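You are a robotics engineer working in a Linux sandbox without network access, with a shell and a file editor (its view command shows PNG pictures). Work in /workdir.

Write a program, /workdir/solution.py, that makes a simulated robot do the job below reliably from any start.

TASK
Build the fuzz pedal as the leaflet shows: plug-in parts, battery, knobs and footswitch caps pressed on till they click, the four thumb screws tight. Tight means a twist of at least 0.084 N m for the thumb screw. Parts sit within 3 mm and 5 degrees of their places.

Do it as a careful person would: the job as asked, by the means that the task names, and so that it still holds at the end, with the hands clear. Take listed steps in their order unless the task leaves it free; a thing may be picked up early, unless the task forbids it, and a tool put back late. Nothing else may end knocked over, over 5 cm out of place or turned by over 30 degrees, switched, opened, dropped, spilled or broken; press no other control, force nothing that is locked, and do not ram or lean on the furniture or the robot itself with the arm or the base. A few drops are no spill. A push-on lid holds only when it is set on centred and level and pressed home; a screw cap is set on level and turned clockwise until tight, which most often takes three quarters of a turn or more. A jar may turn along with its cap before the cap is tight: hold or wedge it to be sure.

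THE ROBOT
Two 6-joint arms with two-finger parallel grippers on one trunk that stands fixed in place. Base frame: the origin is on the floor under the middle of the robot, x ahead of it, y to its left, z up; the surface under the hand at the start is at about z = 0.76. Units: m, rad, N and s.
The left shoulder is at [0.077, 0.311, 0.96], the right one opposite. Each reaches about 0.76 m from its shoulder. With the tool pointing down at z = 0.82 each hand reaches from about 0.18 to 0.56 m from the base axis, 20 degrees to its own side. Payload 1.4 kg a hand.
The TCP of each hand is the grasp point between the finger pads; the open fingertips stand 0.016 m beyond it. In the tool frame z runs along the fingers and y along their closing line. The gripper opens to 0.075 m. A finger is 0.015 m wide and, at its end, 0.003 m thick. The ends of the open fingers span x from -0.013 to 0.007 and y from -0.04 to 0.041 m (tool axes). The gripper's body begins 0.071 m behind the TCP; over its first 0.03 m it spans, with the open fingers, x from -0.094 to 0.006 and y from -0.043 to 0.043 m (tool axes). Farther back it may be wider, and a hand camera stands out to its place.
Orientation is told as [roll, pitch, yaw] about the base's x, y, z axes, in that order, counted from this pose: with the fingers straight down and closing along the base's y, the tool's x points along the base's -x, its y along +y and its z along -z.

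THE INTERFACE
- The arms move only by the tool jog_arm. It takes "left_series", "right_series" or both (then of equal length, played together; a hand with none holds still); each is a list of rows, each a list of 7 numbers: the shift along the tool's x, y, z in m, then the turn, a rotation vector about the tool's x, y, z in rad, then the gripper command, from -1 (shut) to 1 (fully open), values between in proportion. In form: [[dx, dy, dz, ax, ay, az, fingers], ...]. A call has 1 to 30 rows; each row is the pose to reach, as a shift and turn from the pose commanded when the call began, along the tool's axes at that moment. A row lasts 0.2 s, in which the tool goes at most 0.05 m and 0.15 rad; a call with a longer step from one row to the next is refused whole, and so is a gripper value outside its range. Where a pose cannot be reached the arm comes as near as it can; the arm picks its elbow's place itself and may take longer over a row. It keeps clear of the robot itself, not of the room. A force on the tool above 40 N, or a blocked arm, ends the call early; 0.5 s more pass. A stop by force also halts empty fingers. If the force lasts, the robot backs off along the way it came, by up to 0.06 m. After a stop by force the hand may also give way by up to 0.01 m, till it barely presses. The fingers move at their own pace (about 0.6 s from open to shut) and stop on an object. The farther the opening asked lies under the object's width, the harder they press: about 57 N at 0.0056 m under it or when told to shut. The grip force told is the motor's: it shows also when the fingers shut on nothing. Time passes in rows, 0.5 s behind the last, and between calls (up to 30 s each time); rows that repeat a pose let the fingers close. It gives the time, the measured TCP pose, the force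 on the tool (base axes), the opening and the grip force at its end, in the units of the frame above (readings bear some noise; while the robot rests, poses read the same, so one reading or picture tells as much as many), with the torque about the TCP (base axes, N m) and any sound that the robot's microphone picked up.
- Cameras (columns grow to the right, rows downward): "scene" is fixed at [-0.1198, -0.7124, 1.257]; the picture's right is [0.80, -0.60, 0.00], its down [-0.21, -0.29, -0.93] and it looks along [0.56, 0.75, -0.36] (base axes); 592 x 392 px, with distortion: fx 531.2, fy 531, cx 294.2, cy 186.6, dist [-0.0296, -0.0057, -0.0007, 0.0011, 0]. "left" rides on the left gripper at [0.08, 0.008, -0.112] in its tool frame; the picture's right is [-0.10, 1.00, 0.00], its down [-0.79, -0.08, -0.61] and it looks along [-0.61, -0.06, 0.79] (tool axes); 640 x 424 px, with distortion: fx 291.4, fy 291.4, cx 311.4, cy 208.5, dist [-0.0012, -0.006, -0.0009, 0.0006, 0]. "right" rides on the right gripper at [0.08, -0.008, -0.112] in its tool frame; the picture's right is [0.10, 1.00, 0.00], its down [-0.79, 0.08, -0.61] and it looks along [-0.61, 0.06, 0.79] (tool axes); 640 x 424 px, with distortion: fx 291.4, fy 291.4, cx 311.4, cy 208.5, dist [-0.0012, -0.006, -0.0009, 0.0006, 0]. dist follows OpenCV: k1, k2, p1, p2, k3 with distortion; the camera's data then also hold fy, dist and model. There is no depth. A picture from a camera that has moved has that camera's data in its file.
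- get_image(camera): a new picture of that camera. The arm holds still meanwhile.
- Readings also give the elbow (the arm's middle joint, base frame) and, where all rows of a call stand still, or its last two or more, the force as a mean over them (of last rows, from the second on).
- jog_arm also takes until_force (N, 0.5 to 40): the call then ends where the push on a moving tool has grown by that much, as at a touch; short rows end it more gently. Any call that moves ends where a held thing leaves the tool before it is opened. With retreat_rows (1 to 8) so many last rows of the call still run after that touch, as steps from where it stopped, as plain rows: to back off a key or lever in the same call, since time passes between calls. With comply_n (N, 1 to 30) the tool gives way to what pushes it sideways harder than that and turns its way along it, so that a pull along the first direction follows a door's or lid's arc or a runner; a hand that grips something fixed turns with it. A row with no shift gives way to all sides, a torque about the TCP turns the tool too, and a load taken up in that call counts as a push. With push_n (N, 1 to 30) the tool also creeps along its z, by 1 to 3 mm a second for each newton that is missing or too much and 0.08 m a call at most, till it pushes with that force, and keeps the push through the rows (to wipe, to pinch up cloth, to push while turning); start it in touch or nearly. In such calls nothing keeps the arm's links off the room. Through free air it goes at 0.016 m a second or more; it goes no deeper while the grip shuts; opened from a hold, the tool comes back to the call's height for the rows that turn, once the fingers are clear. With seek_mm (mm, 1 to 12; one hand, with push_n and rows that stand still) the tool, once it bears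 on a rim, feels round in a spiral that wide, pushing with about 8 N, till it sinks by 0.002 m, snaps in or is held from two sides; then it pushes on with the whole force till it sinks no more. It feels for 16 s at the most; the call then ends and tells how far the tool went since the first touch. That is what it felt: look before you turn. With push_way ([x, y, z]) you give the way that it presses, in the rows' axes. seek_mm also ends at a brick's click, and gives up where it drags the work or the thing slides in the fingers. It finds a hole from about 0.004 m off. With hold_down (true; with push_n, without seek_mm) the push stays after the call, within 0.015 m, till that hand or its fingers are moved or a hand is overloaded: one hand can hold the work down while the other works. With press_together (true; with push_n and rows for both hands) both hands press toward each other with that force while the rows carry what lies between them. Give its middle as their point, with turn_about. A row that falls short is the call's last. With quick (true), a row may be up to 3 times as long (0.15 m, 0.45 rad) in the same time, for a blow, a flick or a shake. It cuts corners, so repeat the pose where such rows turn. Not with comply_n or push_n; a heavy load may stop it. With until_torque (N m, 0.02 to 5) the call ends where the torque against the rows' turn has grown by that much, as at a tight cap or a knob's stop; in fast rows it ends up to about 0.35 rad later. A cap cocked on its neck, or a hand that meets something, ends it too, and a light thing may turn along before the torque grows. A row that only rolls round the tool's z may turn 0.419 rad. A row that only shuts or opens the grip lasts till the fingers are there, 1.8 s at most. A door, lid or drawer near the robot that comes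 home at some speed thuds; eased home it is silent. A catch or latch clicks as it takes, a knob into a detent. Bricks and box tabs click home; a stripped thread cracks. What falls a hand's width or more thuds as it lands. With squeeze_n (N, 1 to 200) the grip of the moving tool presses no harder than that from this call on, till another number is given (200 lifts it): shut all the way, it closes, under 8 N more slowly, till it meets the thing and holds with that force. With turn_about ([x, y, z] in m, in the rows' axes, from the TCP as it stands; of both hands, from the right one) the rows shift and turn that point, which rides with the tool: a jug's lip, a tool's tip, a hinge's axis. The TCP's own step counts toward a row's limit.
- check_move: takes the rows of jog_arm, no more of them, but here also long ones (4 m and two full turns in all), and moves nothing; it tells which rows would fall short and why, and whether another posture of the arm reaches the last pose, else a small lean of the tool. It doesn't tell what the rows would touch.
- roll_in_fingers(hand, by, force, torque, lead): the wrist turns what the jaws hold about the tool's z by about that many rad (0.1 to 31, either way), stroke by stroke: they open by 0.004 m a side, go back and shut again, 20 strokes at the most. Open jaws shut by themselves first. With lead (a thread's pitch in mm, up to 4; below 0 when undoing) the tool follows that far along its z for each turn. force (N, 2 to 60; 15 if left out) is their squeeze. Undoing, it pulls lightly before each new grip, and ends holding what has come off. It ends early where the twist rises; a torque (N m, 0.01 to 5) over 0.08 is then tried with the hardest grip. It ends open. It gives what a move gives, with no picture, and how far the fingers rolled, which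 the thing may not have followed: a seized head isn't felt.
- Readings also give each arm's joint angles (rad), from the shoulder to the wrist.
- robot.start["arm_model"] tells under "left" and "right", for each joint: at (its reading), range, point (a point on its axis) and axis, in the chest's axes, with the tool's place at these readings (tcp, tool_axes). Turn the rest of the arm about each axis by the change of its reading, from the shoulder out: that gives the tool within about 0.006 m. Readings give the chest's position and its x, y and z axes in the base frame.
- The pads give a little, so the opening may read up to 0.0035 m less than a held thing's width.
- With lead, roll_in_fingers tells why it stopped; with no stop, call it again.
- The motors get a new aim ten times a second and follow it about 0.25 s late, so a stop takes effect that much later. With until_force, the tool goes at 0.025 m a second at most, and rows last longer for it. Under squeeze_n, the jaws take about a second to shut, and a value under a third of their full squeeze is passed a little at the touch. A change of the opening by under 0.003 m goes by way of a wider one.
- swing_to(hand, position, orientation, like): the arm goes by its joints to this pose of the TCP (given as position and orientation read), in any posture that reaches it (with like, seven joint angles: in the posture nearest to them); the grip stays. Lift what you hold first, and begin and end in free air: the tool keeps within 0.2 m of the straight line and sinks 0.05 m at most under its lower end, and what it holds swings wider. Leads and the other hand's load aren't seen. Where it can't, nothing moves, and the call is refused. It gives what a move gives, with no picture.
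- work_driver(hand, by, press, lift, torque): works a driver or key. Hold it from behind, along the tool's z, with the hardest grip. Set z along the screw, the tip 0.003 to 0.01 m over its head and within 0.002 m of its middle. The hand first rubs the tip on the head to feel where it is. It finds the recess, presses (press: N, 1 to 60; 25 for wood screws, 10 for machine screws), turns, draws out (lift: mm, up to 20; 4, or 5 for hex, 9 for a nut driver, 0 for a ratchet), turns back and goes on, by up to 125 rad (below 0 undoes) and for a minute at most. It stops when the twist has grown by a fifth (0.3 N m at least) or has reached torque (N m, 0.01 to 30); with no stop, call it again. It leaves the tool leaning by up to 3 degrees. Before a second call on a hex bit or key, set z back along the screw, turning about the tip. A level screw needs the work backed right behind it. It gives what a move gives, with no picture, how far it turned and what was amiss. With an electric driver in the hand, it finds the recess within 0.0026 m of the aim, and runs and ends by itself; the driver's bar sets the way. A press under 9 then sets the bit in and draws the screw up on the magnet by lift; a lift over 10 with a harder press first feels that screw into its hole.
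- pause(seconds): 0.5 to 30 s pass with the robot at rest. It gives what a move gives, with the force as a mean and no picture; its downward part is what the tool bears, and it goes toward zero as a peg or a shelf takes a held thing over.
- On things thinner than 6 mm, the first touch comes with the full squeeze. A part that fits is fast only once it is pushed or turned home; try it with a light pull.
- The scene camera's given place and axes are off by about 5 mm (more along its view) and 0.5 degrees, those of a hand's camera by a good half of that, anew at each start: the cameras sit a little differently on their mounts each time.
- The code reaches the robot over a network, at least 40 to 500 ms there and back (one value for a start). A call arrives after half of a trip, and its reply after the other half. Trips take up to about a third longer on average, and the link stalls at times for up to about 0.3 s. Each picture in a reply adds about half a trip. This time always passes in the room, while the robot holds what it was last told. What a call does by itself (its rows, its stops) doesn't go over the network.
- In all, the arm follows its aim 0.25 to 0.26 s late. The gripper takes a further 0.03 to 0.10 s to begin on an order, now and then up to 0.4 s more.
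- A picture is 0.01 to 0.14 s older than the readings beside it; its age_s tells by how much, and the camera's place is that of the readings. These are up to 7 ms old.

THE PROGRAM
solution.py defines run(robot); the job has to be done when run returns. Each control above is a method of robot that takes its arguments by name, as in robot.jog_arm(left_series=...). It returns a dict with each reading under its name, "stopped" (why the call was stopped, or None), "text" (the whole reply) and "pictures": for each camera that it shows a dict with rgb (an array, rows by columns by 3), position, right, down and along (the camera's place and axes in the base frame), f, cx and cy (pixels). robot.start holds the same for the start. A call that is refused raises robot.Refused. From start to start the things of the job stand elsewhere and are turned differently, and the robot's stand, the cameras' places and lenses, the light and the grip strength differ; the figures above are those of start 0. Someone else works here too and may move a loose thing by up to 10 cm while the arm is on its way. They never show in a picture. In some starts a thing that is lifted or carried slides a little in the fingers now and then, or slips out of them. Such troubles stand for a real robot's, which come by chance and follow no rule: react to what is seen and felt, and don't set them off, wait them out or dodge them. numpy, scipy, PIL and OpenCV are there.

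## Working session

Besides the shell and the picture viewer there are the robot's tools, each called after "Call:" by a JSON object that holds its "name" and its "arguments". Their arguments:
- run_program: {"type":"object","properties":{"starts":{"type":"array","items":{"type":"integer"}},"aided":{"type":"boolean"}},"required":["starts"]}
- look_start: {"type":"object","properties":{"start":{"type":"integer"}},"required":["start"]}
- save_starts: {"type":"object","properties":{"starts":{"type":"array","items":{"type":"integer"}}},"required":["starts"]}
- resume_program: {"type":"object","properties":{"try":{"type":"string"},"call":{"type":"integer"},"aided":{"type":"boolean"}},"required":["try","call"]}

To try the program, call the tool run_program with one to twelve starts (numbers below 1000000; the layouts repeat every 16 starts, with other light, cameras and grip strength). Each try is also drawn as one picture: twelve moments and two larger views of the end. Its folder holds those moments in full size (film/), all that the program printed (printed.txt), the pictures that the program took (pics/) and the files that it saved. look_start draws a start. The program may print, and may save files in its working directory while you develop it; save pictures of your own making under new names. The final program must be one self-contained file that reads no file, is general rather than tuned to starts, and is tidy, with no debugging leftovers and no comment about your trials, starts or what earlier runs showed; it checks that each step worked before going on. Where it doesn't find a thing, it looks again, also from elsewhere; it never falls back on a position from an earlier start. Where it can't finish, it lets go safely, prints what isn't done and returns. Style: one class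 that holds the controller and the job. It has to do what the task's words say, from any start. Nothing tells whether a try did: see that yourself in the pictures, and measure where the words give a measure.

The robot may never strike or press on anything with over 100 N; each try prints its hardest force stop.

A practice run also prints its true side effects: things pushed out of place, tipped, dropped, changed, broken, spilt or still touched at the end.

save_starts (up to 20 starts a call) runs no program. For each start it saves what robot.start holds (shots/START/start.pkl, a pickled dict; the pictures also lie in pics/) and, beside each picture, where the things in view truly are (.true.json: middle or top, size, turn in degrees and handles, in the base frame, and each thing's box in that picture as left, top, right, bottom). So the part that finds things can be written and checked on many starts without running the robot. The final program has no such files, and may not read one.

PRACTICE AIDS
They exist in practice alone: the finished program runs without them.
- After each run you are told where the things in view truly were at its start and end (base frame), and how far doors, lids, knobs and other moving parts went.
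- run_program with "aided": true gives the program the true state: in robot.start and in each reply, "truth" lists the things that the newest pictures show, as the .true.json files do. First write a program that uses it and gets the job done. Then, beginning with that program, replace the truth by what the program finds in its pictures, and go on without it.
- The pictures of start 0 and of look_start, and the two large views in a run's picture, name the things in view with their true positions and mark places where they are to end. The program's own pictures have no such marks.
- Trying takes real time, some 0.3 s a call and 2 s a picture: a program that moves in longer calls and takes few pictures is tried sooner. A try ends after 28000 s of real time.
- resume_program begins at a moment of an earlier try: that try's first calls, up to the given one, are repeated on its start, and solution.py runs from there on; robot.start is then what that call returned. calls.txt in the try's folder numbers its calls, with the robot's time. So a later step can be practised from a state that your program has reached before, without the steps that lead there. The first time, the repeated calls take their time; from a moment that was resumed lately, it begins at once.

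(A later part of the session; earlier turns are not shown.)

```bash
cd /workdir; python3 - <<'E'
p='src/a_geom.py'; s=open(p).read()
s=s.replace('''# edges, each with its direction and, on the flank of a cylinder, the signed radius. Sizes in mm.''','''# edges, each with its direction, the signed radius if it is on a cylinder's flank, and the
# edge's length if that is straight. Sizes in mm.''')
s=s.replace('''    count = int(np.clip(np.linalg.norm(end - start) / spacing + 0.37, 2, 26))
    return [Record(marks=[[*(start + (end - start) * (k + 1) / (count + 1)), *unit(end - start), 0]
''','''    length = np.linalg.norm(end - start)
    count = int(np.clip(length / spacing + 0.37, 2, 24))
    return [Record(marks=[[*(start + (end - start) * (k + 1) / (count + 1)), *unit(end - start), 0, length]
''')
s=s.replace("-np.sin(a), np.cos(a), 0, 0]","-np.sin(a), np.cos(a), 0, 0, 0]")
s=s.replace("(top_radius - radius) * share)]\n","(top_radius - radius) * share), 0]\n")
s=s.replace("reshape(-1, 7)","reshape(-1, 8)")
s=s.replace("radii=marks[:, 6] * MM, corners=corners,\n","radii=marks[:, 6] * MM,\n                  bold=marks[:, 7] >= min(62, marks[:, 7].max(initial=0) * (marks[:, 7].max(initial=0) > 62)), corners=corners,\n")
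s=s.replace("bold=marks[:, 7] >= min(62, marks[:, 7].max(initial=0) * (marks[:, 7].max(initial=0) > 62))","bold=(marks[:, 7] > 62) | (marks[:, 7] < 62).all()")
open(p,'w').write(s)

p='src/b_sight.py'; s=open(p).read()
s=s.replace('''def seen_marks(view, shape, pose, blockers, margin=4):
    """The shape's marks in sight: their places, their pixels and the edges' normals in the picture."""''','''def seen_marks(view, shape, pose, blockers, bold=False, margin=4):
    """The shape's marks in sight, or those on its long edges: places, pixels and normals in the picture."""''')
s=s.replace("< 0.98))[0]","< 0.98) & (shape.bold | (not bold)))[0]")
i=s.index('    points = marks.points + steps[:, None, :3]'); j=s.index('def nearest_edges')
s=s[:i]+'''    view, (x, y) = marks.view, marks.normals.T
    moves = np.concatenate([np.broadcast_to(np.eye(3)[:, None], (3, len(x), 3)),
                            np.cross(np.eye(3)[:, None], marks.points - origin), [marks.points - view.pose[:3, 3]]])
    lens = view.pose[:3, :3] @ np.array([[view.focal[0], 0, 0], [0, view.focal[1], 0], [*view.centre, 1]])
    steps = np.c_[steps, np.ones(len(steps))].astype(np.float32)
    u, v, depth = (steps @ (moves @ column).astype(np.float32) for column in lens.T)
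    depth = np.maximum(depth, 0.01)
    found = cv2.remap(edge_field(view, blur), u / depth, v / depth, cv2.INTER_LINEAR)
    return found[..., 0] * (x * x - y * y).astype(np.float32) + found[..., 1] * (2 * x * y).astype(np.float32)


'''+s[j:]
i=s.index('def match(')
s=s[:i]+'''def match(sights, shape, start, covariance):
    """Fits a shape to the edges in the sights (pairs of view and blockers), from a pose known that well."""
    def look(bold=False):
        return [marks for marks in (seen_marks(view, shape, pose, blockers, bold) for view, blockers in sights)
                if len(marks.index) > 2]

    def jacobian():
        return np.vstack([mark_jacobian(marks, pose[:3, 3]) for marks in seen])

    pose, prior = start, np.linalg.inv(covariance)
    seen, spread, random = look(), covariance, np.random.default_rng(0)
    for attempt in range(9):
        play = np.sqrt(((jacobian() @ spread) * jacobian()).sum(1).mean()) if seen else 0
        if play < 0.9:
            break
        seen = play > 3 and look(bold=True) or look()
        steps = random.normal(size=(int(min(300 * play, 2500)), 6)) @ np.linalg.cholesky(spread).T
        steps[0] = 0
        away = steps + step_between(start, pose)
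        scores = sum(edge_agreement(marks, pose[:3, 3], steps, play / 3).sum(1) for marks in seen)
        best = steps[np.argsort(((away @ prior) * away).sum(1) / 2 - scores)[:12]]
        pose, spread = nudged(pose, best[0]), spread * 0.12 + (best - best[0]).T @ (best - best[0]) / 30
    for spread in (1.3, 1.0, 0.8, 0.7, None):
        seen = look()
        if not seen:
            return Record(pose=pose, count=0, support=0.0, merit=0.0)
        rows = jacobian()
        offsets, weights = np.hstack([nearest_edges(marks, spread or 0.7) for marks in seen])
        information, pull = rows.T @ (rows * weights[:, None]) / 0.3, rows.T @ (weights * offsets) / 0.3
        if spread:
            pose = nudged(pose, np.linalg.solve(information + prior, pull - prior @ step_between(start, pose)))
    agreement = np.hstack([edge_agreement(marks, pose[:3, 3], np.zeros((1, 6)), 0)[0] for marks in seen])
    return Record(pose=pose, information=information, pull=pull, count=len(agreement), support=agreement.mean(),
                  merit=(agreement - 0.2).sum())
'''
open(p,'w').write(s)

p='src/d_belief.py'; s=open(p).read()
s=s.replace('''                    thing.pose = nudged(thing.anchor, self.estimate[thing.slot])
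                    if parent is not None:
                        thing.pose = parent.pose @ thing.pose
''','''                    thing.local = nudged(frame(thing.pivot), self.estimate[thing.slot]) @ shifted(thing.anchor, -thing.pivot)
                    thing.pose = thing.local if parent is None else parent.pose @ thing.local
''')
s=s.replace('''                axes = np.eye(3) if thing.parent is None else thing.parent.pose[:3, :3]
                rows[:, thing.slot] = carried(point - thing.pose[:3, 3], axes)
''','''                base = np.eye(4) if thing.parent is None else thing.parent.pose
                rows[:, thing.slot] = carried(point - apply(base, thing.pivot), base[:3, :3])
''')
s=s.replace('''pose if parent is None else inverse(parent.pose) @ pose
''','''pose if parent is None else inverse(parent.pose) @ pose
        thing.pivot = thing.anchor[:3, 3]
''')
s=s.replace('''        self.covariance[thing.slot, thing.slot] += covariance
''','''        lever = carried(thing.pivot - thing.local[:3, 3])
        self.covariance[thing.slot, thing.slot] += lever @ covariance @ lever.T
''')
s=s.replace('''        self.covariance = (self.covariance + self.covariance.T) / 2
''','''        self.covariance = (self.covariance + self.covariance.T) / 2
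        for each in self.things + self.views:
            if each.pose is not None:
                each.anchor, self.estimate[each.slot] = each.local, 0
''')
s=s.replace("or fit.support < LEAST_SUPPORT or","or fit.support < least_support(thing) or")
open(p,'w').write(s)

p='src/e_find.py'; s=open(p).read()
i=s.index('    def find_outline')
s=s[:i]+'''    def find_outline(self, thing, middle, half, yaws):
        """Finds one of the large things, which all lie level, by its outline in the newest view."""
        view = self.views[-1]
        level = frame((*middle, self.table.pose[2, 3] + LANDMARKS[thing.name]))
        rows = self.dependence(view, level[:3, 3]) - self.dependence(self.table, level[:3, 3])
        spreads = np.sqrt(np.diag(rows @ self.covariance @ rows.T))
        plate = thing.shape.colours[0] is not None
        rough = spreads[2] > 4 * MM
        xs, ys = (np.arange(-each, each + MM, 5 * MM) for each in half)
        steps = np.array([(x, y, z, 0, 0, 0) for x in xs for y in ys for z in ((-0.025, 0, 0.025) if rough else (0,))])
        picture = self.free_tints(view, thing) if plate else None
        rated = []
        for yaw in yaws:
            pose = level @ frame(rotation=about_z(yaw))
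            marks = seen_marks(view, thing.shape, pose, [], bold=True, margin=-200)
            if len(marks.index):
                scores = edge_agreement(marks, pose[:3, 3], steps, 6 if rough else 3).sum(1)
                for share, worth in ((0.85, 1), (1.2, -1)) * plate:
                    pixels = project(view, apply(pose, thing.shape.points[marks.index[::3]] * share) + steps[:, None, :3])
                    scores += sample(sum(picture.tints.values()), pixels).sum(1) * worth * 2
                rated += [(scores[index], nudged(pose, steps[index])) for index in np.argsort(-scores)[:2]]
        covariance = doubt(4, spreads[2] / MM * 0.7 + 0.7 + 3 * plate, spreads[3:5].max() / DEG + 0.2 + plate, 3.5)
        fits = [match([(view, self.blockers(view, thing, pose[:3, 3]))], thing.shape, pose, covariance)
                for _, pose in sorted(rated, key=lambda pair: -pair[0])[:10 if plate else 5]]
        fit = max(fits, key=lambda each: each.merit, default=None)
        if fit is None or fit.count < 60 or fit.support < least_support(thing) + 0.03:
            return False
        self.put(thing, self.table, frame((*fit.pose[:2, 3], level[2, 3]), about_z(yaw_of(fit.pose))),
                 doubt(100, 3, 1, 20) if plate else doubt(100, 0.5, 0.08, 20))
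        self.take_in(view, thing, fit)
        view.fits[id(thing)] = fit
        return True
'''
s=s.replace("doubts = ([doubt(2, 2, 1.5, 4)] if thing.name in LANDMARKS else\n                          [doubt(1.5, 2, 10, 9)] + [doubt(1.5, 0.4, 0.7, 8)] * int(flat))","doubts = [doubt(1.5, 2, 10, 9)] + [doubt(1.5, 0.4, 0.7, 8)] * int(flat)")
s=s.replace('''            if thing.name not in LANDMARKS:
                pose[2, 3] += self''','''            pose[2, 3] += self''')
s=s.replace("for z in (0, slack * 0.7, -slack * 0.7)[:2 + (slack > 8 * MM)]])","for z in (0, 4 * MM)])").replace(" * 0.5 * (slack < 8 * MM)"," * 0.5")
open(p,'w').write(s)
p='src/c_const.py'; s=open(p).read()
s=s.replace('LEAST_SUPPORT = 0.3\n','').replace('''LANDMARKS = ("board", "panel", "enclosure", "parts tray", "panel tray")''','''# The large things, each with its height over the table as the kit is laid out.
LANDMARKS = {"board": 0.0376, "panel": 0.04, "enclosure": 0.0, "parts tray": 0.026, "panel tray": 0.026}''')
open(p,'w').write(s)
p='src/c_kit.py'; s=open(p).read()
s=s.replace('''    if name in ("board", "panel", "battery"):
        return around((0, 0, 0), 36 if name == "battery" else 48)
''','''    if name == "battery":
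        return around((0, 0, 0), 36)
''')
s+='''

def least_support(thing):
    """The share of a thing's edges that a picture must bear out."""
    return 0.58 if "tray" in thing.name else 0.37
'''
open(p,'w').write(s)
p='dev/t2.py'; s=open(p).read()
i=s.index('    if i in(0,16):'); j=s.index('    if i==18')
s=s[:i]+'''    if i in(0,16):
        n='board' if i==0 else 'panel'; n2='parts tray' if i==0 else 'panel tray'
        ok=b.find_outline(T[n],(0.58,0.2 if i==0 else -0.2),(0.1,0.1),np.arange(0,360,7.5)*DEG); print(n,ok and (v.fits[id(T[n])].support,ps(T[n].pose)),time.time()-t0)
        ok=b.find_outline(T[n2],(0.55,0.2 if i==0 else -0.2),(0.08,0.08),np.arange(-12,13,3)*DEG); print(n2,ok and (v.fits[id(T[n2])].support,ps(T[n2].pose)),time.time()-t0)
        ims.append(overlay(b,v,scale=1.2))
'''+s[j:]
open(p,'w').write(s)
E
cd dev; python3 t2.py 3 11 15
```

```text
board (np.float32(0.5276728), '[621.93 187.95 796.71] yaw 2.9 tilt 0.1') 4.128979921340942
parts tray (np.float32(0.76378614), '[567.63 186.78 785.77] yaw 2.8 tilt 0.0') 4.346857309341431
panel (np.float32(0.6492089), '[ 588.8  -212.36  801.22] yaw 0.4 tilt 0.8') 2.4515552520751953
panel tray (np.float32(0.776839), '[ 543.27 -208.66  788.23] yaw 0.4 tilt 0.0') 2.6567208766937256
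enclosure (np.float32(0.587194), '[566.07 -14.08 761.71] yaw -4.4 tilt 0.1') 0.6750087738037109
board [618.01 182.59 803.31] yaw 0.2 tilt 0.1 [53, 56, 58, 63, 25, 37, 53, 60, 55, 59, 64, 71, 60, 69, 65]
panel [ 590.38 -212.65  804.97] yaw -0.4 tilt 0.3 [65, 67, 60, 66, 18, 61, 61, 35, 65, 67, 61, 91, 61, 84]
enclosure [549.31 -13.88 765.47] yaw -0.5 tilt 0.2 [59, 63, 77, 66, 42, 70, 64, 71, 67, 64, 57, 62]
parts tray [563.5  182.28 791.37] yaw 0.3 tilt 0.2 [76, 76, 76, 74, 40, 43, 75, 69, 69, 64, 80, 82, 72, 76]
panel tray [ 545.37 -211.97  792.23] yaw -0.6 tilt 0.4 [78, 84, 61, 64, 69, 83, 46, 83, 64, 84, 87, 88]
[0.  0.  0.7 1.1 0.6 2.8 1.  1.6 2.6 1.8 6.  0.7 5.7 5.4 2.4 0.6 3.2 3.1 1.8 1.5 1.6 1.7 1.4 2.1 2.8 2.3 3.  2.  3.2 0.  0.  4.1 2.2 5.3 0.  3.8 4.5 4.1 1.9 4.7 3.7 3.1 2.6 3.  3.7 4.8 1.8 5.4 2.6
 3.1 2.6 7.6 1.7 4.3 4.2 1.  4.  3.2 4.3 3.1 5.1 4.2 3.6 5.6 3.6 3.5 3. ]
[  0.26 -27.25   1.48  -8.42 -14.52  44.34   0.01   0.    -0.    -0.02   0.01   0.05   0.     0.58   2.39   4.78   1.54   0.  ] [0. 0. 0. 0. 0. 0.]
[ -0.43  13.87 -54.79 114.82 -11.91  17.81  -1.31  -2.86  -0.93   1.38   0.34  -2.72   0.     1.09   1.48   5.61   1.97  -0.  ] [0. 0. 0. 0. 0. 0.]
board (np.float32(0.48685622), '[612.66 151.87 796.71] yaw -178.5 tilt 0.4') 2.3550219535827637
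parts tray (np.float32(0.81078756), '[554.5  182.71 785.61] yaw 2.9 tilt 0.0') 2.530855417251587
panel (np.float32(0.655994), '[ 591.55 -195.29  803.97] yaw 3.8 tilt 0.4') 2.3775241374969482
panel tray (np.float32(0.8054678), '[ 548.13 -192.77  791.06] yaw 3.8 tilt 0.0') 2.5652015209198
enclosure (np.float32(0.6138105), '[562.85 -13.82 765.13] yaw -0.5 tilt 0.0') 0.6241157054901123
board [608.47 145.61 802.63] yaw 178.2 tilt 0.3 [49, 53, 56, 58, 60, 54, 49, 63, 49, 53, 60, 65, 57, 49, 51]
panel [ 591.99 -200.98  804.96] yaw 0.4 tilt 0.3 [66, 67, 63, 61, 67, 64, 64, 61, 57, 56, 68, 72, 63, 76]
enclosure [559.17 -13.22 764.88] yaw 0.1 tilt 0.1 [61, 76, 90, 84, 63, 67, 63, 68, 68, 61, 67, 66]
parts tray [551.73 177.09 791.04] yaw -0.0 tilt 0.2 [81, 84, 83, 79, 63, 71, 69, 73, 76, 88, 82, 62, 65]
panel tray [ 548.74 -201.25  790.38] yaw 0.4 tilt 0.0 [81, 82, 74, 81, 75, 85, 81, 50, 77, 88]
[0.  0.  2.2 1.7 1.8 2.5 1.6 0.9 3.4 0.5 2.4 2.8 1.4 2.7 3.5 4.  2.7 1.3 1.1 3.  2.  1.2 3.7 3.3 3.3 3.6 1.8 3.8 0.  0.  2.1 1.  1.6 0.  2.7 2.3 2.6 3.7 2.1 1.  1.7 1.1 2.9 0.9 1.5 2.7 2.  2.3 2.1
 1.5 1.8 3.2 3.2 2.6 1.2 1.  1.8 3.2 1.4 2.1 2.9 3.9 5.2 1.3]
[  1.43  -6.27 -24.74  53.16  17.95  51.93   0.02   0.     0.    -0.02  -0.1    0.05   0.     0.69   2.53   5.9    1.65  -0.  ] [0. 0. 0. 0. 0. 0.]
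[  0.95 -19.75  -9.06   7.65 -18.27  59.74   1.11  -0.5    0.79   1.05  -2.55  -0.52   0.     0.85   2.65   4.71  -0.2    0.  ] [0. 0. 0. 0. 0. 0.]
board (np.float32(0.5105074), '[619.31 194.4  796.41] yaw 2.8 tilt 0.6') 2.332345485687256
parts tray (np.float32(0.8612774), '[564.56 193.7  785.74] yaw 2.8 tilt 0.0') 2.562152862548828
panel (np.float32(0.62233514), '[ 597.47 -217.01  801.71] yaw -1.9 tilt 0.5') 2.5243327617645264
panel tray (np.float32(0.7893621), '[ 556.02 -211.18  788.99] yaw -1.6 tilt 0.0') 2.676142930984497
enclosure (np.float32(0.5964625), '[563.9  -17.21 762.54] yaw -1.2 tilt 0.1') 0.5193872451782227
board [616.03 193.82 801.  ] yaw 1.0 tilt 0.1 [51, 52, 56, 58, 60, 55, 50, 57, 56, 61, 61, 70, 57, 66, 61]
panel [ 599.38 -215.74  803.4 ] yaw -0.0 tilt 0.1 [62, 66, 67, 61, 69, 60, 67, 56, 58, 65, 90, 61, 74]
enclosure [556.3  -17.84 763.34] yaw 0.1 tilt 0.2 [60, 61, 83, 73, 62, 63, 65, 69, 71, 64, 70, 67]
parts tray [561.47 192.85 789.23] yaw 1.0 tilt 0.2 [86, 85, 83, 84, 76, 84, 77, 80, 71, 71, 88, 79, 70, 74]
panel tray [ 556.25 -215.64  788.68] yaw -0.0 tilt 0.1 [79, 85, 79, 78, 87, 80, 79, 81, 59, 82, 94, 88]
[0.  0.  0.6 1.3 1.9 2.5 1.4 1.7 3.5 0.6 2.6 2.7 1.1 2.  2.2 0.8 3.3 3.8 1.7 1.2 3.6 0.7 2.5 1.2 3.2 3.  2.5 1.7 2.9 0.  0.  2.6 2.3 1.3 0.  2.8 2.9 2.4 5.5 2.7 1.3 3.9 1.7 1.9 3.  1.7 1.8 1.8 2.
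 3.4 2.1 2.1 1.2 2.6 1.7 1.4 1.2 2.6 3.8 2.7 3.3 2.8 3.2 2.6 4.4 1.6]
[  0.05 -30.24   3.07  -4.81 -67.65  29.89   0.02   0.     0.    -0.01  -0.1    0.05   0.     1.04   3.05   3.12   2.61  -0.  ] [0. 0. 0. 0. 0. 0.]
[ -1.08 -13.85  -8.98  17.58  -9.19 -29.77   0.64   0.35   0.     0.35  -0.78  -0.74   0.     0.84   2.58   4.94  -1.69  -0.  ] [0. 0. 0. 0. 0. 0.]
```

```bash
cd /workdir; ls; wc -l src/* dev/*.py
```

```text
dev
pics
runs
shots
solution.py
src
start0
v
  288 src/a_geom.py
  154 src/b_sight.py
   18 src/c_const.py
  106 src/c_kit.py
  210 src/d_belief.py
  136 src/e_find.py
  262 dev/a_geom.py
   25 dev/align.py
   41 dev/armfit.py
   32 dev/base.py
    8 dev/build.py
   11 dev/cam.py
   38 dev/f1.py
   37 dev/f2.py
    8 dev/f3.py
   15 dev/f4.py
   15 dev/g1.py
   30 dev/g2.py
   12 dev/g3.py
   54 dev/g4.py
   38 dev/kin.py
   16 dev/mont.py
   20 dev/orth.py
   70 dev/sfm.py
   57 dev/shapefit.py
   13 dev/t1.py
   26 dev/t2.py
   28 dev/vis.py
 1768 total
```

```bash
cd /workdir; cat src/a_geom.py src/b_sight.py
```

```text
"""Builds the fuzz pedal with the two arms, guided by the hand cameras."""
import functools
import itertools
from types import SimpleNamespace as Record

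import cv2
import numpy as np
from scipy.spatial import ConvexHull
from scipy.spatial.transform import Rotation

MM = 0.001
DEG = np.pi / 180
UP = np.array([0.0, 0.0, 1.0])
TOOL_DOWN = np.diag([-1.0, 1.0, -1.0])


# ---------------------------------------------------------------- geometry
# A pose is a 4 x 4 matrix; a step is a shift and a rotation vector, six numbers in all.

def turn(vector):
    return Rotation.from_rotvec(np.array(vector, float)).as_matrix()


def turn_of(matrix):
    return Rotation.from_matrix(matrix).as_rotvec()


def about_z(angle):
    return turn(np.multiply.outer(angle, UP))


def about_y(angle):
    return turn(np.multiply.outer(angle, [0, 1, 0]))


def unit(vector):
    return vector / (np.linalg.norm(vector, axis=-1, keepdims=True) + 1e-12)


def ramp(value, low, high):
    return np.clip((value - low) / (high - low), 0, 1)


def wrap(angle, period=2 * np.pi):
    return (angle + period / 2) % period - period / 2


def frame(position=(0, 0, 0), rotation=np.eye(3)):
    pose = np.zeros(np.broadcast_shapes(np.shape(position)[:-1], np.shape(rotation)[:-2]) + (4, 4))
    pose[..., :3, :3], pose[..., :3, 3], pose[..., 3, 3] = rotation, position, 1
    return pose


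def inverse(pose):
    return frame(-pose[:3, :3].T @ pose[:3, 3], pose[:3, :3].T)


def apply(pose, points):
    return np.asarray(points) @ pose[:3, :3].T + pose[:3, 3]


def shifted(pose, shift):
    return frame(pose[..., :3, 3] + shift, pose[..., :3, :3])


def nudged(pose, step):
    """The pose shifted by step[:3] and turned about its own origin by step[3:]."""
    return frame(pose[:3, 3] + step[..., :3], turn(step[..., 3:]) @ pose[:3, :3])


def step_between(start, end):
    return np.r_[end[:3, 3] - start[:3, 3], turn_of(end[:3, :3] @ start[:3, :3].T)]


def yaw_of(pose):
    return np.arctan2(pose[1, 0], pose[0, 0])


def tilt_of(pose):
    return np.arccos(np.clip(pose[2, 2], -1, 1))


def leaning(yaw, lean):
    """The tool's axes when its fingers point down and lean toward the heading yaw."""
    return about_z(yaw) @ about_y(-np.asarray(lean)) @ TOOL_DOWN


def carried(lever=(0, 0, 0), axes=np.eye(3)):
    """How a step, given along the axes, moves a frame that rides at the lever's end."""
    x, y, z = lever
    jacobian = np.zeros((6, 6))
    jacobian[:3, :3] = jacobian[3:, 3:] = axes
    jacobian[:3, 3:] = np.array([[0, z, -y], [-z, 0, x], [y, -x, 0]]) @ axes
    return jacobian


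def doubt(across, height, tilt, yaw):
    """The covariance of a step, from spreads in millimetres and degrees."""
    return np.diag(np.square([across * MM, across * MM, height * MM, tilt * DEG, tilt * DEG, yaw * DEG]))


# ---------------------------------------------------------------- shapes
# A shape is made of convex solids, which hide and block things, and of marks: points on its
# edges, each with its direction, the signed radius if it is on a cylinder's flank, and the
# edge's length if that is straight. Sizes in mm.

def line(start, end, spacing=3.0):
    start, end = np.array(start, float), np.array(end, float)
    length = np.linalg.norm(end - start)
    count = int(np.clip(length / spacing + 0.37, 2, 24))
    return [Record(marks=[[*(start + (end - start) * (k + 1) / (count + 1)), *unit(end - start), 0, length]
                          for k in range(count)])]


def path(*corners, spacing=3.0):
    return sum((line(a, b, spacing) for a, b in zip(corners, corners[1:])), [])


def rect(x, y, half_x, half_y, z):
    return path(*[(x + a * half_x, y + b * half_y, z) for a, b in ((1, 1), (-1, 1), (-1, -1), (1, -1), (1, 1))])


def circle(x, y, radius, z):
    angles = np.linspace(0, 2 * np.pi, 10 if radius < 3.7 else 18, endpoint=False)
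    return [Record(marks=[[x + radius * np.cos(a), y + radius * np.sin(a), z, -np.sin(a), np.cos(a), 0, 0, 0]
                          for a in angles])]


def solid(corners, colour=None):
    return [Record(corners=np.array(corners, float), colour=colour)]


def block(x, y, half_x, half_y, low, high, colour=None):
    return solid(list(itertools.product((x - half_x, x + half_x), (y - half_y, y + half_y), (low, high))), colour)


def peg(x, y, radius, low, high, colour=None, top_radius=None):
    angles = np.linspace(0, 2 * np.pi, 12, endpoint=False)
    return solid([(x + r * np.cos(a), y + r * np.sin(a), z)
                  for r, z in ((radius, low), (top_radius or radius, high)) for a in angles], colour)


def box(x, y, half_x, half_y, low, high, colour=None, foot=True):
    parts = block(x, y, half_x, half_y, low, high, colour) + rect(x, y, half_x, half_y, high)
    if high - low > 2.7:
        for a, b in itertools.product((x - half_x, x + half_x), (y - half_y, y + half_y)):
            parts += line((a, b, low), (a, b, high), 2.0)
    return parts + (rect(x, y, half_x, half_y, low) if foot else [])


def cylinder(x, y, radius, low, high, colour=None, foot=True, top_radius=None):
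    top_radius = top_radius or radius
    flanks = [[x, y, low + (high - low) * share, 0, 0, 1, side * (radius + (top_radius - radius) * share), 0]
              for share in np.linspace(0, 1, 5 if high - low < 7.3 else 7)[1:-1] for side in (-1, 1)]
    return (peg(x, y, radius, low, high, colour, top_radius) + [Record(marks=flanks)]
            + circle(x, y, top_radius, high) + (circle(x, y, radius, low) if foot else []))


def make_shape(parts):
    marks = np.array([mark for part in parts for mark in getattr(part, "marks", [])], float).reshape(-1, 8)
    solids = [part for part in parts if hasattr(part, "corners")]
    corners = [part.corners * MM for part in solids]
    planes = np.tile([0.0, 0, 0, -1], (len(solids), 14, 1))
    skin = []
    for index, points in enumerate(corners):
        hull = ConvexHull(points)
        faces = np.unique(hull.equations.round(6) + 0.0, axis=0)[:14]
        planes[index, :len(faces)] = faces
        touching = np.abs(points @ faces[:, :3].T + faces[:, 3]) < 0.01 * MM
        for a, b in zip(*np.nonzero(np.triu(touching.astype(int) @ touching.T >= 2, 1))):
            count = min(int(np.linalg.norm(points[a] - points[b]) / (3 * MM)) + 2, 26)
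            skin.append(np.linspace(points[a], points[b], count))
    every = np.vstack(corners)
    return Record(points=marks[:, :3] * MM, ways=marks[:, 3:6], radii=marks[:, 6] * MM,
                  bold=(marks[:, 7] > 62) | (marks[:, 7] < 62).all(), corners=corners,
                  planes=planes.astype(np.float32), skin=np.unique(np.vstack(skin).round(4), axis=0),
                  colours=[part.colour for part in solids], low=every.min(0), high=every.max(0),
                  middle=(every.min(0) + every.max(0)) / 2, reach=np.linalg.norm(np.ptp(every, axis=0)) / 2)


def heights_over(shape, points):
    """The height of each point over each face of each of the shape's solids."""
    faces = shape.planes.reshape(-1, 4)
    return (points.astype(np.float32) @ faces[:, :3].T + faces[:, 3]).reshape(len(points), *shape.planes.shape[:2])


def hidden_by(shape, points, eye, margin=-0.15 * MM):
    """Which of the points the shape, grown by the margin, hides from the eye (all in the shape's frame)."""
    sight = eye - points
    share = np.clip(((shape.middle - points) * sight).sum(1) / (sight * sight).sum(1), 0, 1)
    near = np.linalg.norm(points + share[:, None] * sight - shape.middle, axis=1) < shape.reach
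    hidden = np.zeros(len(points), bool)
    if near.any():
        heights = heights_over(shape, points[near])
        rate = heights_over(shape, eye[None]) - heights + np.float32(1e-9)
        cut = (np.float32(margin) - heights) / rate
        hidden[near] = (np.where(rate < 0, cut, 0).max(2) < np.where(rate >= 0, cut, 1).min(2)).any(1)
    return hidden


def clearance(shape, points, enough):
    """About how far the nearest of the points (in the shape's frame) is from the shape."""
    near = points[((points > shape.low - enough) & (points < shape.high + enough)).all(1)]
    return min(heights_over(shape, near).max(2).min(), enough) if len(near) else enough


def gap_between(first, first_pose, second, second_pose, enough):
    relative = inverse(first_pose) @ second_pose
    if np.linalg.norm(apply(relative, second.middle) - first.middle) > first.reach + second.reach + enough:
        return enough
    return min(clearance(first, apply(relative, second.skin), enough),
               clearance(second, apply(inverse(relative), first.skin), enough))


# ---------------------------------------------------------------- arms
# Joints, as counted here: azimuth, three pitches, the wrist's sideways tilt and its roll.

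def make_arm(start, side):
    model = start["arm_model"][side]
    at, limits, points, axes = (np.array(model[key])[[0, 1, 3, 4, 5, 6]] for key in ("at", "range", "point", "axis"))
    points = points + start["chest position"]
    tool = frame(np.add(model["tcp"], start["chest position"]), turn(turn_of(np.array(model["tool_axes"]).T)))
    wrist = points[4] + axes[4] * ((points[5] - points[4]) @ axes[4])
    arm = Record(base=np.r_[points[0, :2], points[1, 2]], offset=np.linalg.norm(points[1, :2] - points[0, :2]),
                 links=np.linalg.norm(np.diff([*points[1:4], wrist], axis=0), axis=1),
                 wrist=apply(inverse(tool), wrist))
    joints = joints_for(arm, tool)
    signs = np.sign((arm_axes(arm, joints)[1] * axes).sum(1))
    arm.limits = np.sort(joints[:, None] + signs[:, None] * (limits - at[:, None]), axis=1)
    return arm


def arm_points(arm, joints):
    """Shoulder, elbow, the forearm's end and the wrist."""
    out = about_z(joints[..., 0])[..., 0]
    points = [arm.base + out * arm.offset]
    for length, pitch in zip(arm.links, np.cumsum(joints[..., 1:4], -1).T):
        points.append(points[-1] + length * (out * np.sin(pitch)[..., None] + UP * np.cos(pitch)[..., None]))
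    return points


def tool_pose(arm, joints):
    angles = np.stack([joints[..., 1:4].sum(-1), joints[..., 4], joints[..., 5]], -1)
    rotation = about_z(joints[..., 0]) @ Rotation.from_euler("YXZ", angles).as_matrix()
    return frame(arm_points(arm, joints)[-1] - rotation @ arm.wrist, rotation)


def joints_for(arm, pose):
    """The joints that give the tool this pose; where it is out of reach, the elbow comes out straight."""
    wrist = pose[..., :3, 3] + pose[..., :3, :3] @ arm.wrist - arm.base
    azimuth = np.arctan2(wrist[..., 1], wrist[..., 0])
    local = about_z(-azimuth) @ pose[..., :3, :3]
    pitch = np.arctan2(local[..., 0, 2], local[..., 2, 2]) % (2 * np.pi)
    upper, fore, last = arm.links
    out = np.hypot(wrist[..., 0], wrist[..., 1]) - arm.offset - last * np.sin(pitch)
    up = wrist[..., 2] - last * np.cos(pitch)
    elbow = np.arccos(np.clip((out ** 2 + up ** 2 - upper ** 2 - fore ** 2) / (2 * upper * fore), -1, 1))
    shoulder = np.arctan2(out, up) - np.arctan2(fore * np.sin(elbow), upper + fore * np.cos(elbow))
    return np.stack([azimuth, shoulder, elbow, pitch - shoulder - elbow,
                     -np.arcsin(np.clip(local[..., 1, 2], -1, 1)), np.arctan2(local[..., 1, 0], local[..., 1, 1])], -1)


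def joint_room(arm, joints):
    """The least angle left to a joint's stop; a nearly straight elbow counts as one."""
    room = np.minimum(joints - arm.limits[:, 0], arm.limits[:, 1] - joints)
    return np.minimum(room.min(-1), joints[..., 2] - 0.4)


def arm_axes(arm, joints):
    """A point on each joint's axis, and that axis."""
    points = arm_points(arm, joints)
    plane = about_z(joints[0])
    axes = [UP, *[plane[:, 1]] * 3, (plane @ about_y(joints[1:4].sum()))[:, 0], tool_pose(arm, joints)[:3, 2]]
    return np.array([arm.base, *points, points[-1]]), np.array(axes)


def arm_jacobian(arm, joints, point):
    points, axes = arm_axes(arm, joints)
    return np.vstack([np.cross(axes, point - points).T, axes.T])


def gravity_loads(arm, joints):
    """Roughly the torque (N m) that the arm's weight puts on each joint."""
    points, axes = arm_axes(arm, joints)
    middles = np.array([*(points[1:3] + points[2:4]) / 2, points[3], points[4],
                        apply(tool_pose(arm, joints), (-0.04, 0, -0.1))])
    torques = np.cross(middles - points[:, None], -9.8 * np.outer([1.4, 0.9, 0.45, 0.4, 0.7], UP))
    return np.triu((torques * axes[:, None]).sum(2), -1).sum(1)


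# ---------------------------------------------------------------- pictures

def make_view(picture):
    """A picture without lens distortion, with the camera's pose as it was read and a field of edge directions."""
    matrix = np.array([[picture["f"], 0, picture["cx"]], [0, picture.get("fy", picture["f"]), picture["cy"]], [0, 0, 1]])
    rgb = cv2.undistort(np.ascontiguousarray(picture["rgb"]), matrix, np.array(picture.get("dist", [0.0] * 5), float))
    rgb = cv2.GaussianBlur(rgb.astype(np.float32), (0, 0), 0.6)
    down, across = np.gradient(np.sqrt(rgb + 15), axis=(0, 1))
    tensor = np.dstack([(across ** 2 - down ** 2).sum(2), 2 * (across * down).sum(2), (across ** 2 + down ** 2).sum(2)])
    field = cv2.GaussianBlur(tensor[..., :2] / (tensor[..., 2:] + 0.06), (0, 0), 0.7)
    axes = turn(turn_of(np.array([picture["right"], picture["down"], picture["along"]]).T))
    return Record(name="view", rgb=rgb, fields={0: field}, focal=np.diag(matrix)[:2], centre=matrix[:2, 2],
                  size=np.array(rgb.shape[1::-1]), read=frame(picture["position"], axes))


def edge_field(view, blur):
    level = min((0, 1.5, 3, 6), key=lambda each: abs(each - blur))
    if level not in view.fields:
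        view.fields[level] = cv2.GaussianBlur(view.fields[0], (0, 0), level) * np.float32(1 + level / 4)
    return view.fields[level]


def project(view, points):
    local = (np.asarray(points) - view.pose[:3, 3]) @ view.pose[:3, :3]
    return local[..., :2] / np.maximum(local[..., 2:], 1e-3) * view.focal + view.centre


def inside(view, pixels, margin=4):
    return ((pixels > margin) & (pixels < view.size - 1 - margin)).all(-1)


def sample(image, pixels):
    """The image's values at the pixels, which come as an array of rows by columns by 2."""
    return cv2.remap(image, np.clip(pixels, -9, 9999).astype(np.float32), None, cv2.INTER_LINEAR)


def silhouette(view, shape, pose, grow=0, colour=None):
    """A mask of the pixels that the shape's solids cover, or those of them that have this colour."""
    mask = np.zeros(view.size[::-1], np.uint8)
    for corners, each in zip(shape.corners, shape.colours):
        points = apply(pose, corners)
        if colour in (None, each) and ((points - view.pose[:3, 3]) @ view.pose[:3, 2]).min() > 0.005:
            cv2.fillConvexPoly(mask, cv2.convexHull((project(view, points) * 8).astype(np.int32)), 1, shift=3)
    return cv2.dilate(mask, np.ones((2 * grow + 1,) * 2, np.uint8)) > 0


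def tint(view, colour):
    """How surely each pixel has this colour, from 0 to 1."""
    if colour not in view.tints:
        logs = np.log(view.rgb + 8)
        hue = np.dstack([logs[..., 0] - logs[..., 1], logs[..., 2] - logs[..., 1]])
        if colour in HUES:
            wanted, least, width = np.array(HUES[colour][:2]), *HUES[colour][2:]
            along = hue @ wanted / (wanted @ wanted)
            stray = hue @ (unit(wanted)[::-1] * [1, -1]) / np.maximum(along, 0.6) / width
            sureness = ramp(along, least - 0.15, least + 0.15) * np.exp(-0.5 * stray ** 4)
        else:
            grey = view.rgb.mean(2)
            around = cv2.resize(cv2.medianBlur(grey[::4, ::4].astype(np.uint8), 21), tuple(view.size))
            light = np.log((grey + 8) / (around + 8.0))
            plain = 1 - ramp(np.linalg.norm(hue, axis=2), 0.22, 0.4)
            sureness = plain * {"black": ramp(-light, 0.35, 0.7), "cream": ramp(light, 0.1, 0.35),
                                "silver": np.maximum(ramp(light, 0.05, 0.3), ramp(-light, 0.1, 0.3) * ramp(light, -0.8, -0.5) / 2)}[colour]
        view.tints[colour] = sureness.astype(np.float32)
    return view.tints[colour]


def seen_marks(view, shape, pose, blockers, bold=False, margin=4):
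    """The shape's marks in sight, or those on its long edges: places, pixels and normals in the picture."""
    eye = view.pose[:3, 3]
    sight = unit(shape.points - apply(inverse(pose), eye))
    points = apply(pose, shape.points + unit(sight[:, [1, 0, 2]] * [-1, 1, 0]) * shape.radii[:, None])
    index = np.nonzero(inside(view, project(view, points), margin) & ((points - eye) @ view.pose[:3, 2] > 0.02)
                       & (np.abs((sight * shape.ways).sum(1)) < 0.98) & (shape.bold | (not bold)))[0]
    for other, other_pose, grown in [(shape, pose, -0.3 * MM), *blockers]:
        back = inverse(other_pose)
        index = index[~hidden_by(other, apply(back, points[index]), apply(back, eye), grown)]
    pixels = project(view, points[index])
    along = project(view, points[index] + shape.ways[index] @ pose[:3, :3].T * MM) - pixels
    return Record(view=view, index=index, points=points[index], pixels=pixels, normals=unit(along[:, ::-1] * [1, -1]))


def mark_jacobian(marks, origin):
    """Pixels that each mark moves along its normal per step of its shape about the origin."""
    view = marks.view
    local = (marks.points - view.pose[:3, 3]) @ view.pose[:3, :3]
    flat = marks.normals * view.focal / local[:, 2:]
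    push = np.c_[flat, -(flat * local[:, :2]).sum(1) / local[:, 2]] @ view.pose[:3, :3].T
    return np.c_[push, np.cross(marks.points - origin, push)]


def edge_agreement(marks, origin, steps, blur):
    """For each step of the shape and each mark, how well an edge runs there: 1 at best, 0 by chance."""
    view, (x, y) = marks.view, marks.normals.T
    moves = np.concatenate([np.broadcast_to(np.eye(3)[:, None], (3, len(x), 3)),
                            np.cross(np.eye(3)[:, None], marks.points - origin), [marks.points - view.pose[:3, 3]]])
    lens = view.pose[:3, :3] @ np.array([[view.focal[0], 0, 0], [0, view.focal[1], 0], [*view.centre, 1]])
    steps = np.c_[steps, np.ones(len(steps))].astype(np.float32)
    u, v, depth = (steps @ (moves @ column).astype(np.float32) for column in lens.T)
    depth = np.maximum(depth, 0.01)
    found = cv2.remap(edge_field(view, blur), u / depth, v / depth, cv2.INTER_LINEAR)
    return found[..., 0] * (x * x - y * y).astype(np.float32) + found[..., 1] * (2 * x * y).astype(np.float32)


def nearest_edges(marks, spread):
    """For each mark the colour edge that best fits it: its offset in pixels and its weight."""
    steps = np.arange(-int(6 * spread) - 3, int(6 * spread) + 4) / 2
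    spots = marks.pixels[:, None] + steps[None, :, None] * marks.normals[:, None]
    colours = sum(sample(marks.view.rgb, spots + side * marks.normals[:, None, ::-1] * [1, -1]) for side in (-1, 0, 1)) / 3
    change = np.linalg.norm(colours[:, 2:] - colours[:, :-2], axis=2) / np.sqrt(colours.mean(axis=(1, 2))[:, None] + 15)
    before, here, after = change[:, :-2], change[:, 1:-1], change[:, 2:]
    peak = (here > before) & (here >= after) & (here > 0.35)
    places = steps[2:-2] + np.where(peak, (before - after) / np.minimum(4 * (before + after - 2 * here), -1e-6), 0)
    merit = np.where(peak, here / (here + 1.0), 0) * np.exp(-0.5 * (places / spread) ** 2)
    best = (np.arange(len(merit)), merit.argmax(1))
    return places[best], merit[best]


def match(sights, shape, start, covariance):
    """Fits a shape to the edges in the sights (pairs of view and blockers), from a pose known that well."""
    def look(bold=False):
        return [marks for marks in (seen_marks(view, shape, pose, blockers, bold) for view, blockers in sights)
                if len(marks.index) > 2]

    def jacobian():
        return np.vstack([mark_jacobian(marks, pose[:3, 3]) for marks in seen])

    pose, prior = start, np.linalg.inv(covariance)
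    seen, spread, random = look(), covariance, np.random.default_rng(0)
    for attempt in range(9):
        play = np.sqrt(((jacobian() @ spread) * jacobian()).sum(1).mean()) if seen else 0
        if play < 0.9:
            break
        seen = play > 3 and look(bold=True) or look()
        steps = random.normal(size=(int(min(300 * play, 2500)), 6)) @ np.linalg.cholesky(spread).T
        steps[0] = 0
        away = steps + step_between(start, pose)
        scores = sum(edge_agreement(marks, pose[:3, 3], steps, play / 3).sum(1) for marks in seen)
        best = steps[np.argsort(((away @ prior) * away).sum(1) / 2 - scores)[:12]]
        pose, spread = nudged(pose, best[0]), spread * 0.12 + (best - best[0]).T @ (best - best[0]) / 30
    for spread in (1.3, 1.0, 0.8, 0.7, None):
        seen = look()
        if not seen:
            return Record(pose=pose, count=0, support=0.0, merit=0.0)
        rows = jacobian()
        offsets, weights = np.hstack([nearest_edges(marks, spread or 0.7) for marks in seen])
        information, pull = rows.T @ (rows * weights[:, None]) / 0.3, rows.T @ (weights * offsets) / 0.3
        if spread:
            pose = nudged(pose, np.linalg.solve(information + prior, pull - prior @ step_between(start, pose)))
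    agreement = np.hstack([edge_agreement(marks, pose[:3, 3], np.zeros((1, 6)), 0)[0] for marks in seen])
    return Record(pose=pose, information=information, pull=pull, count=len(agreement), support=agreement.mean(),
                  merit=(agreement - 0.2).sum())
```

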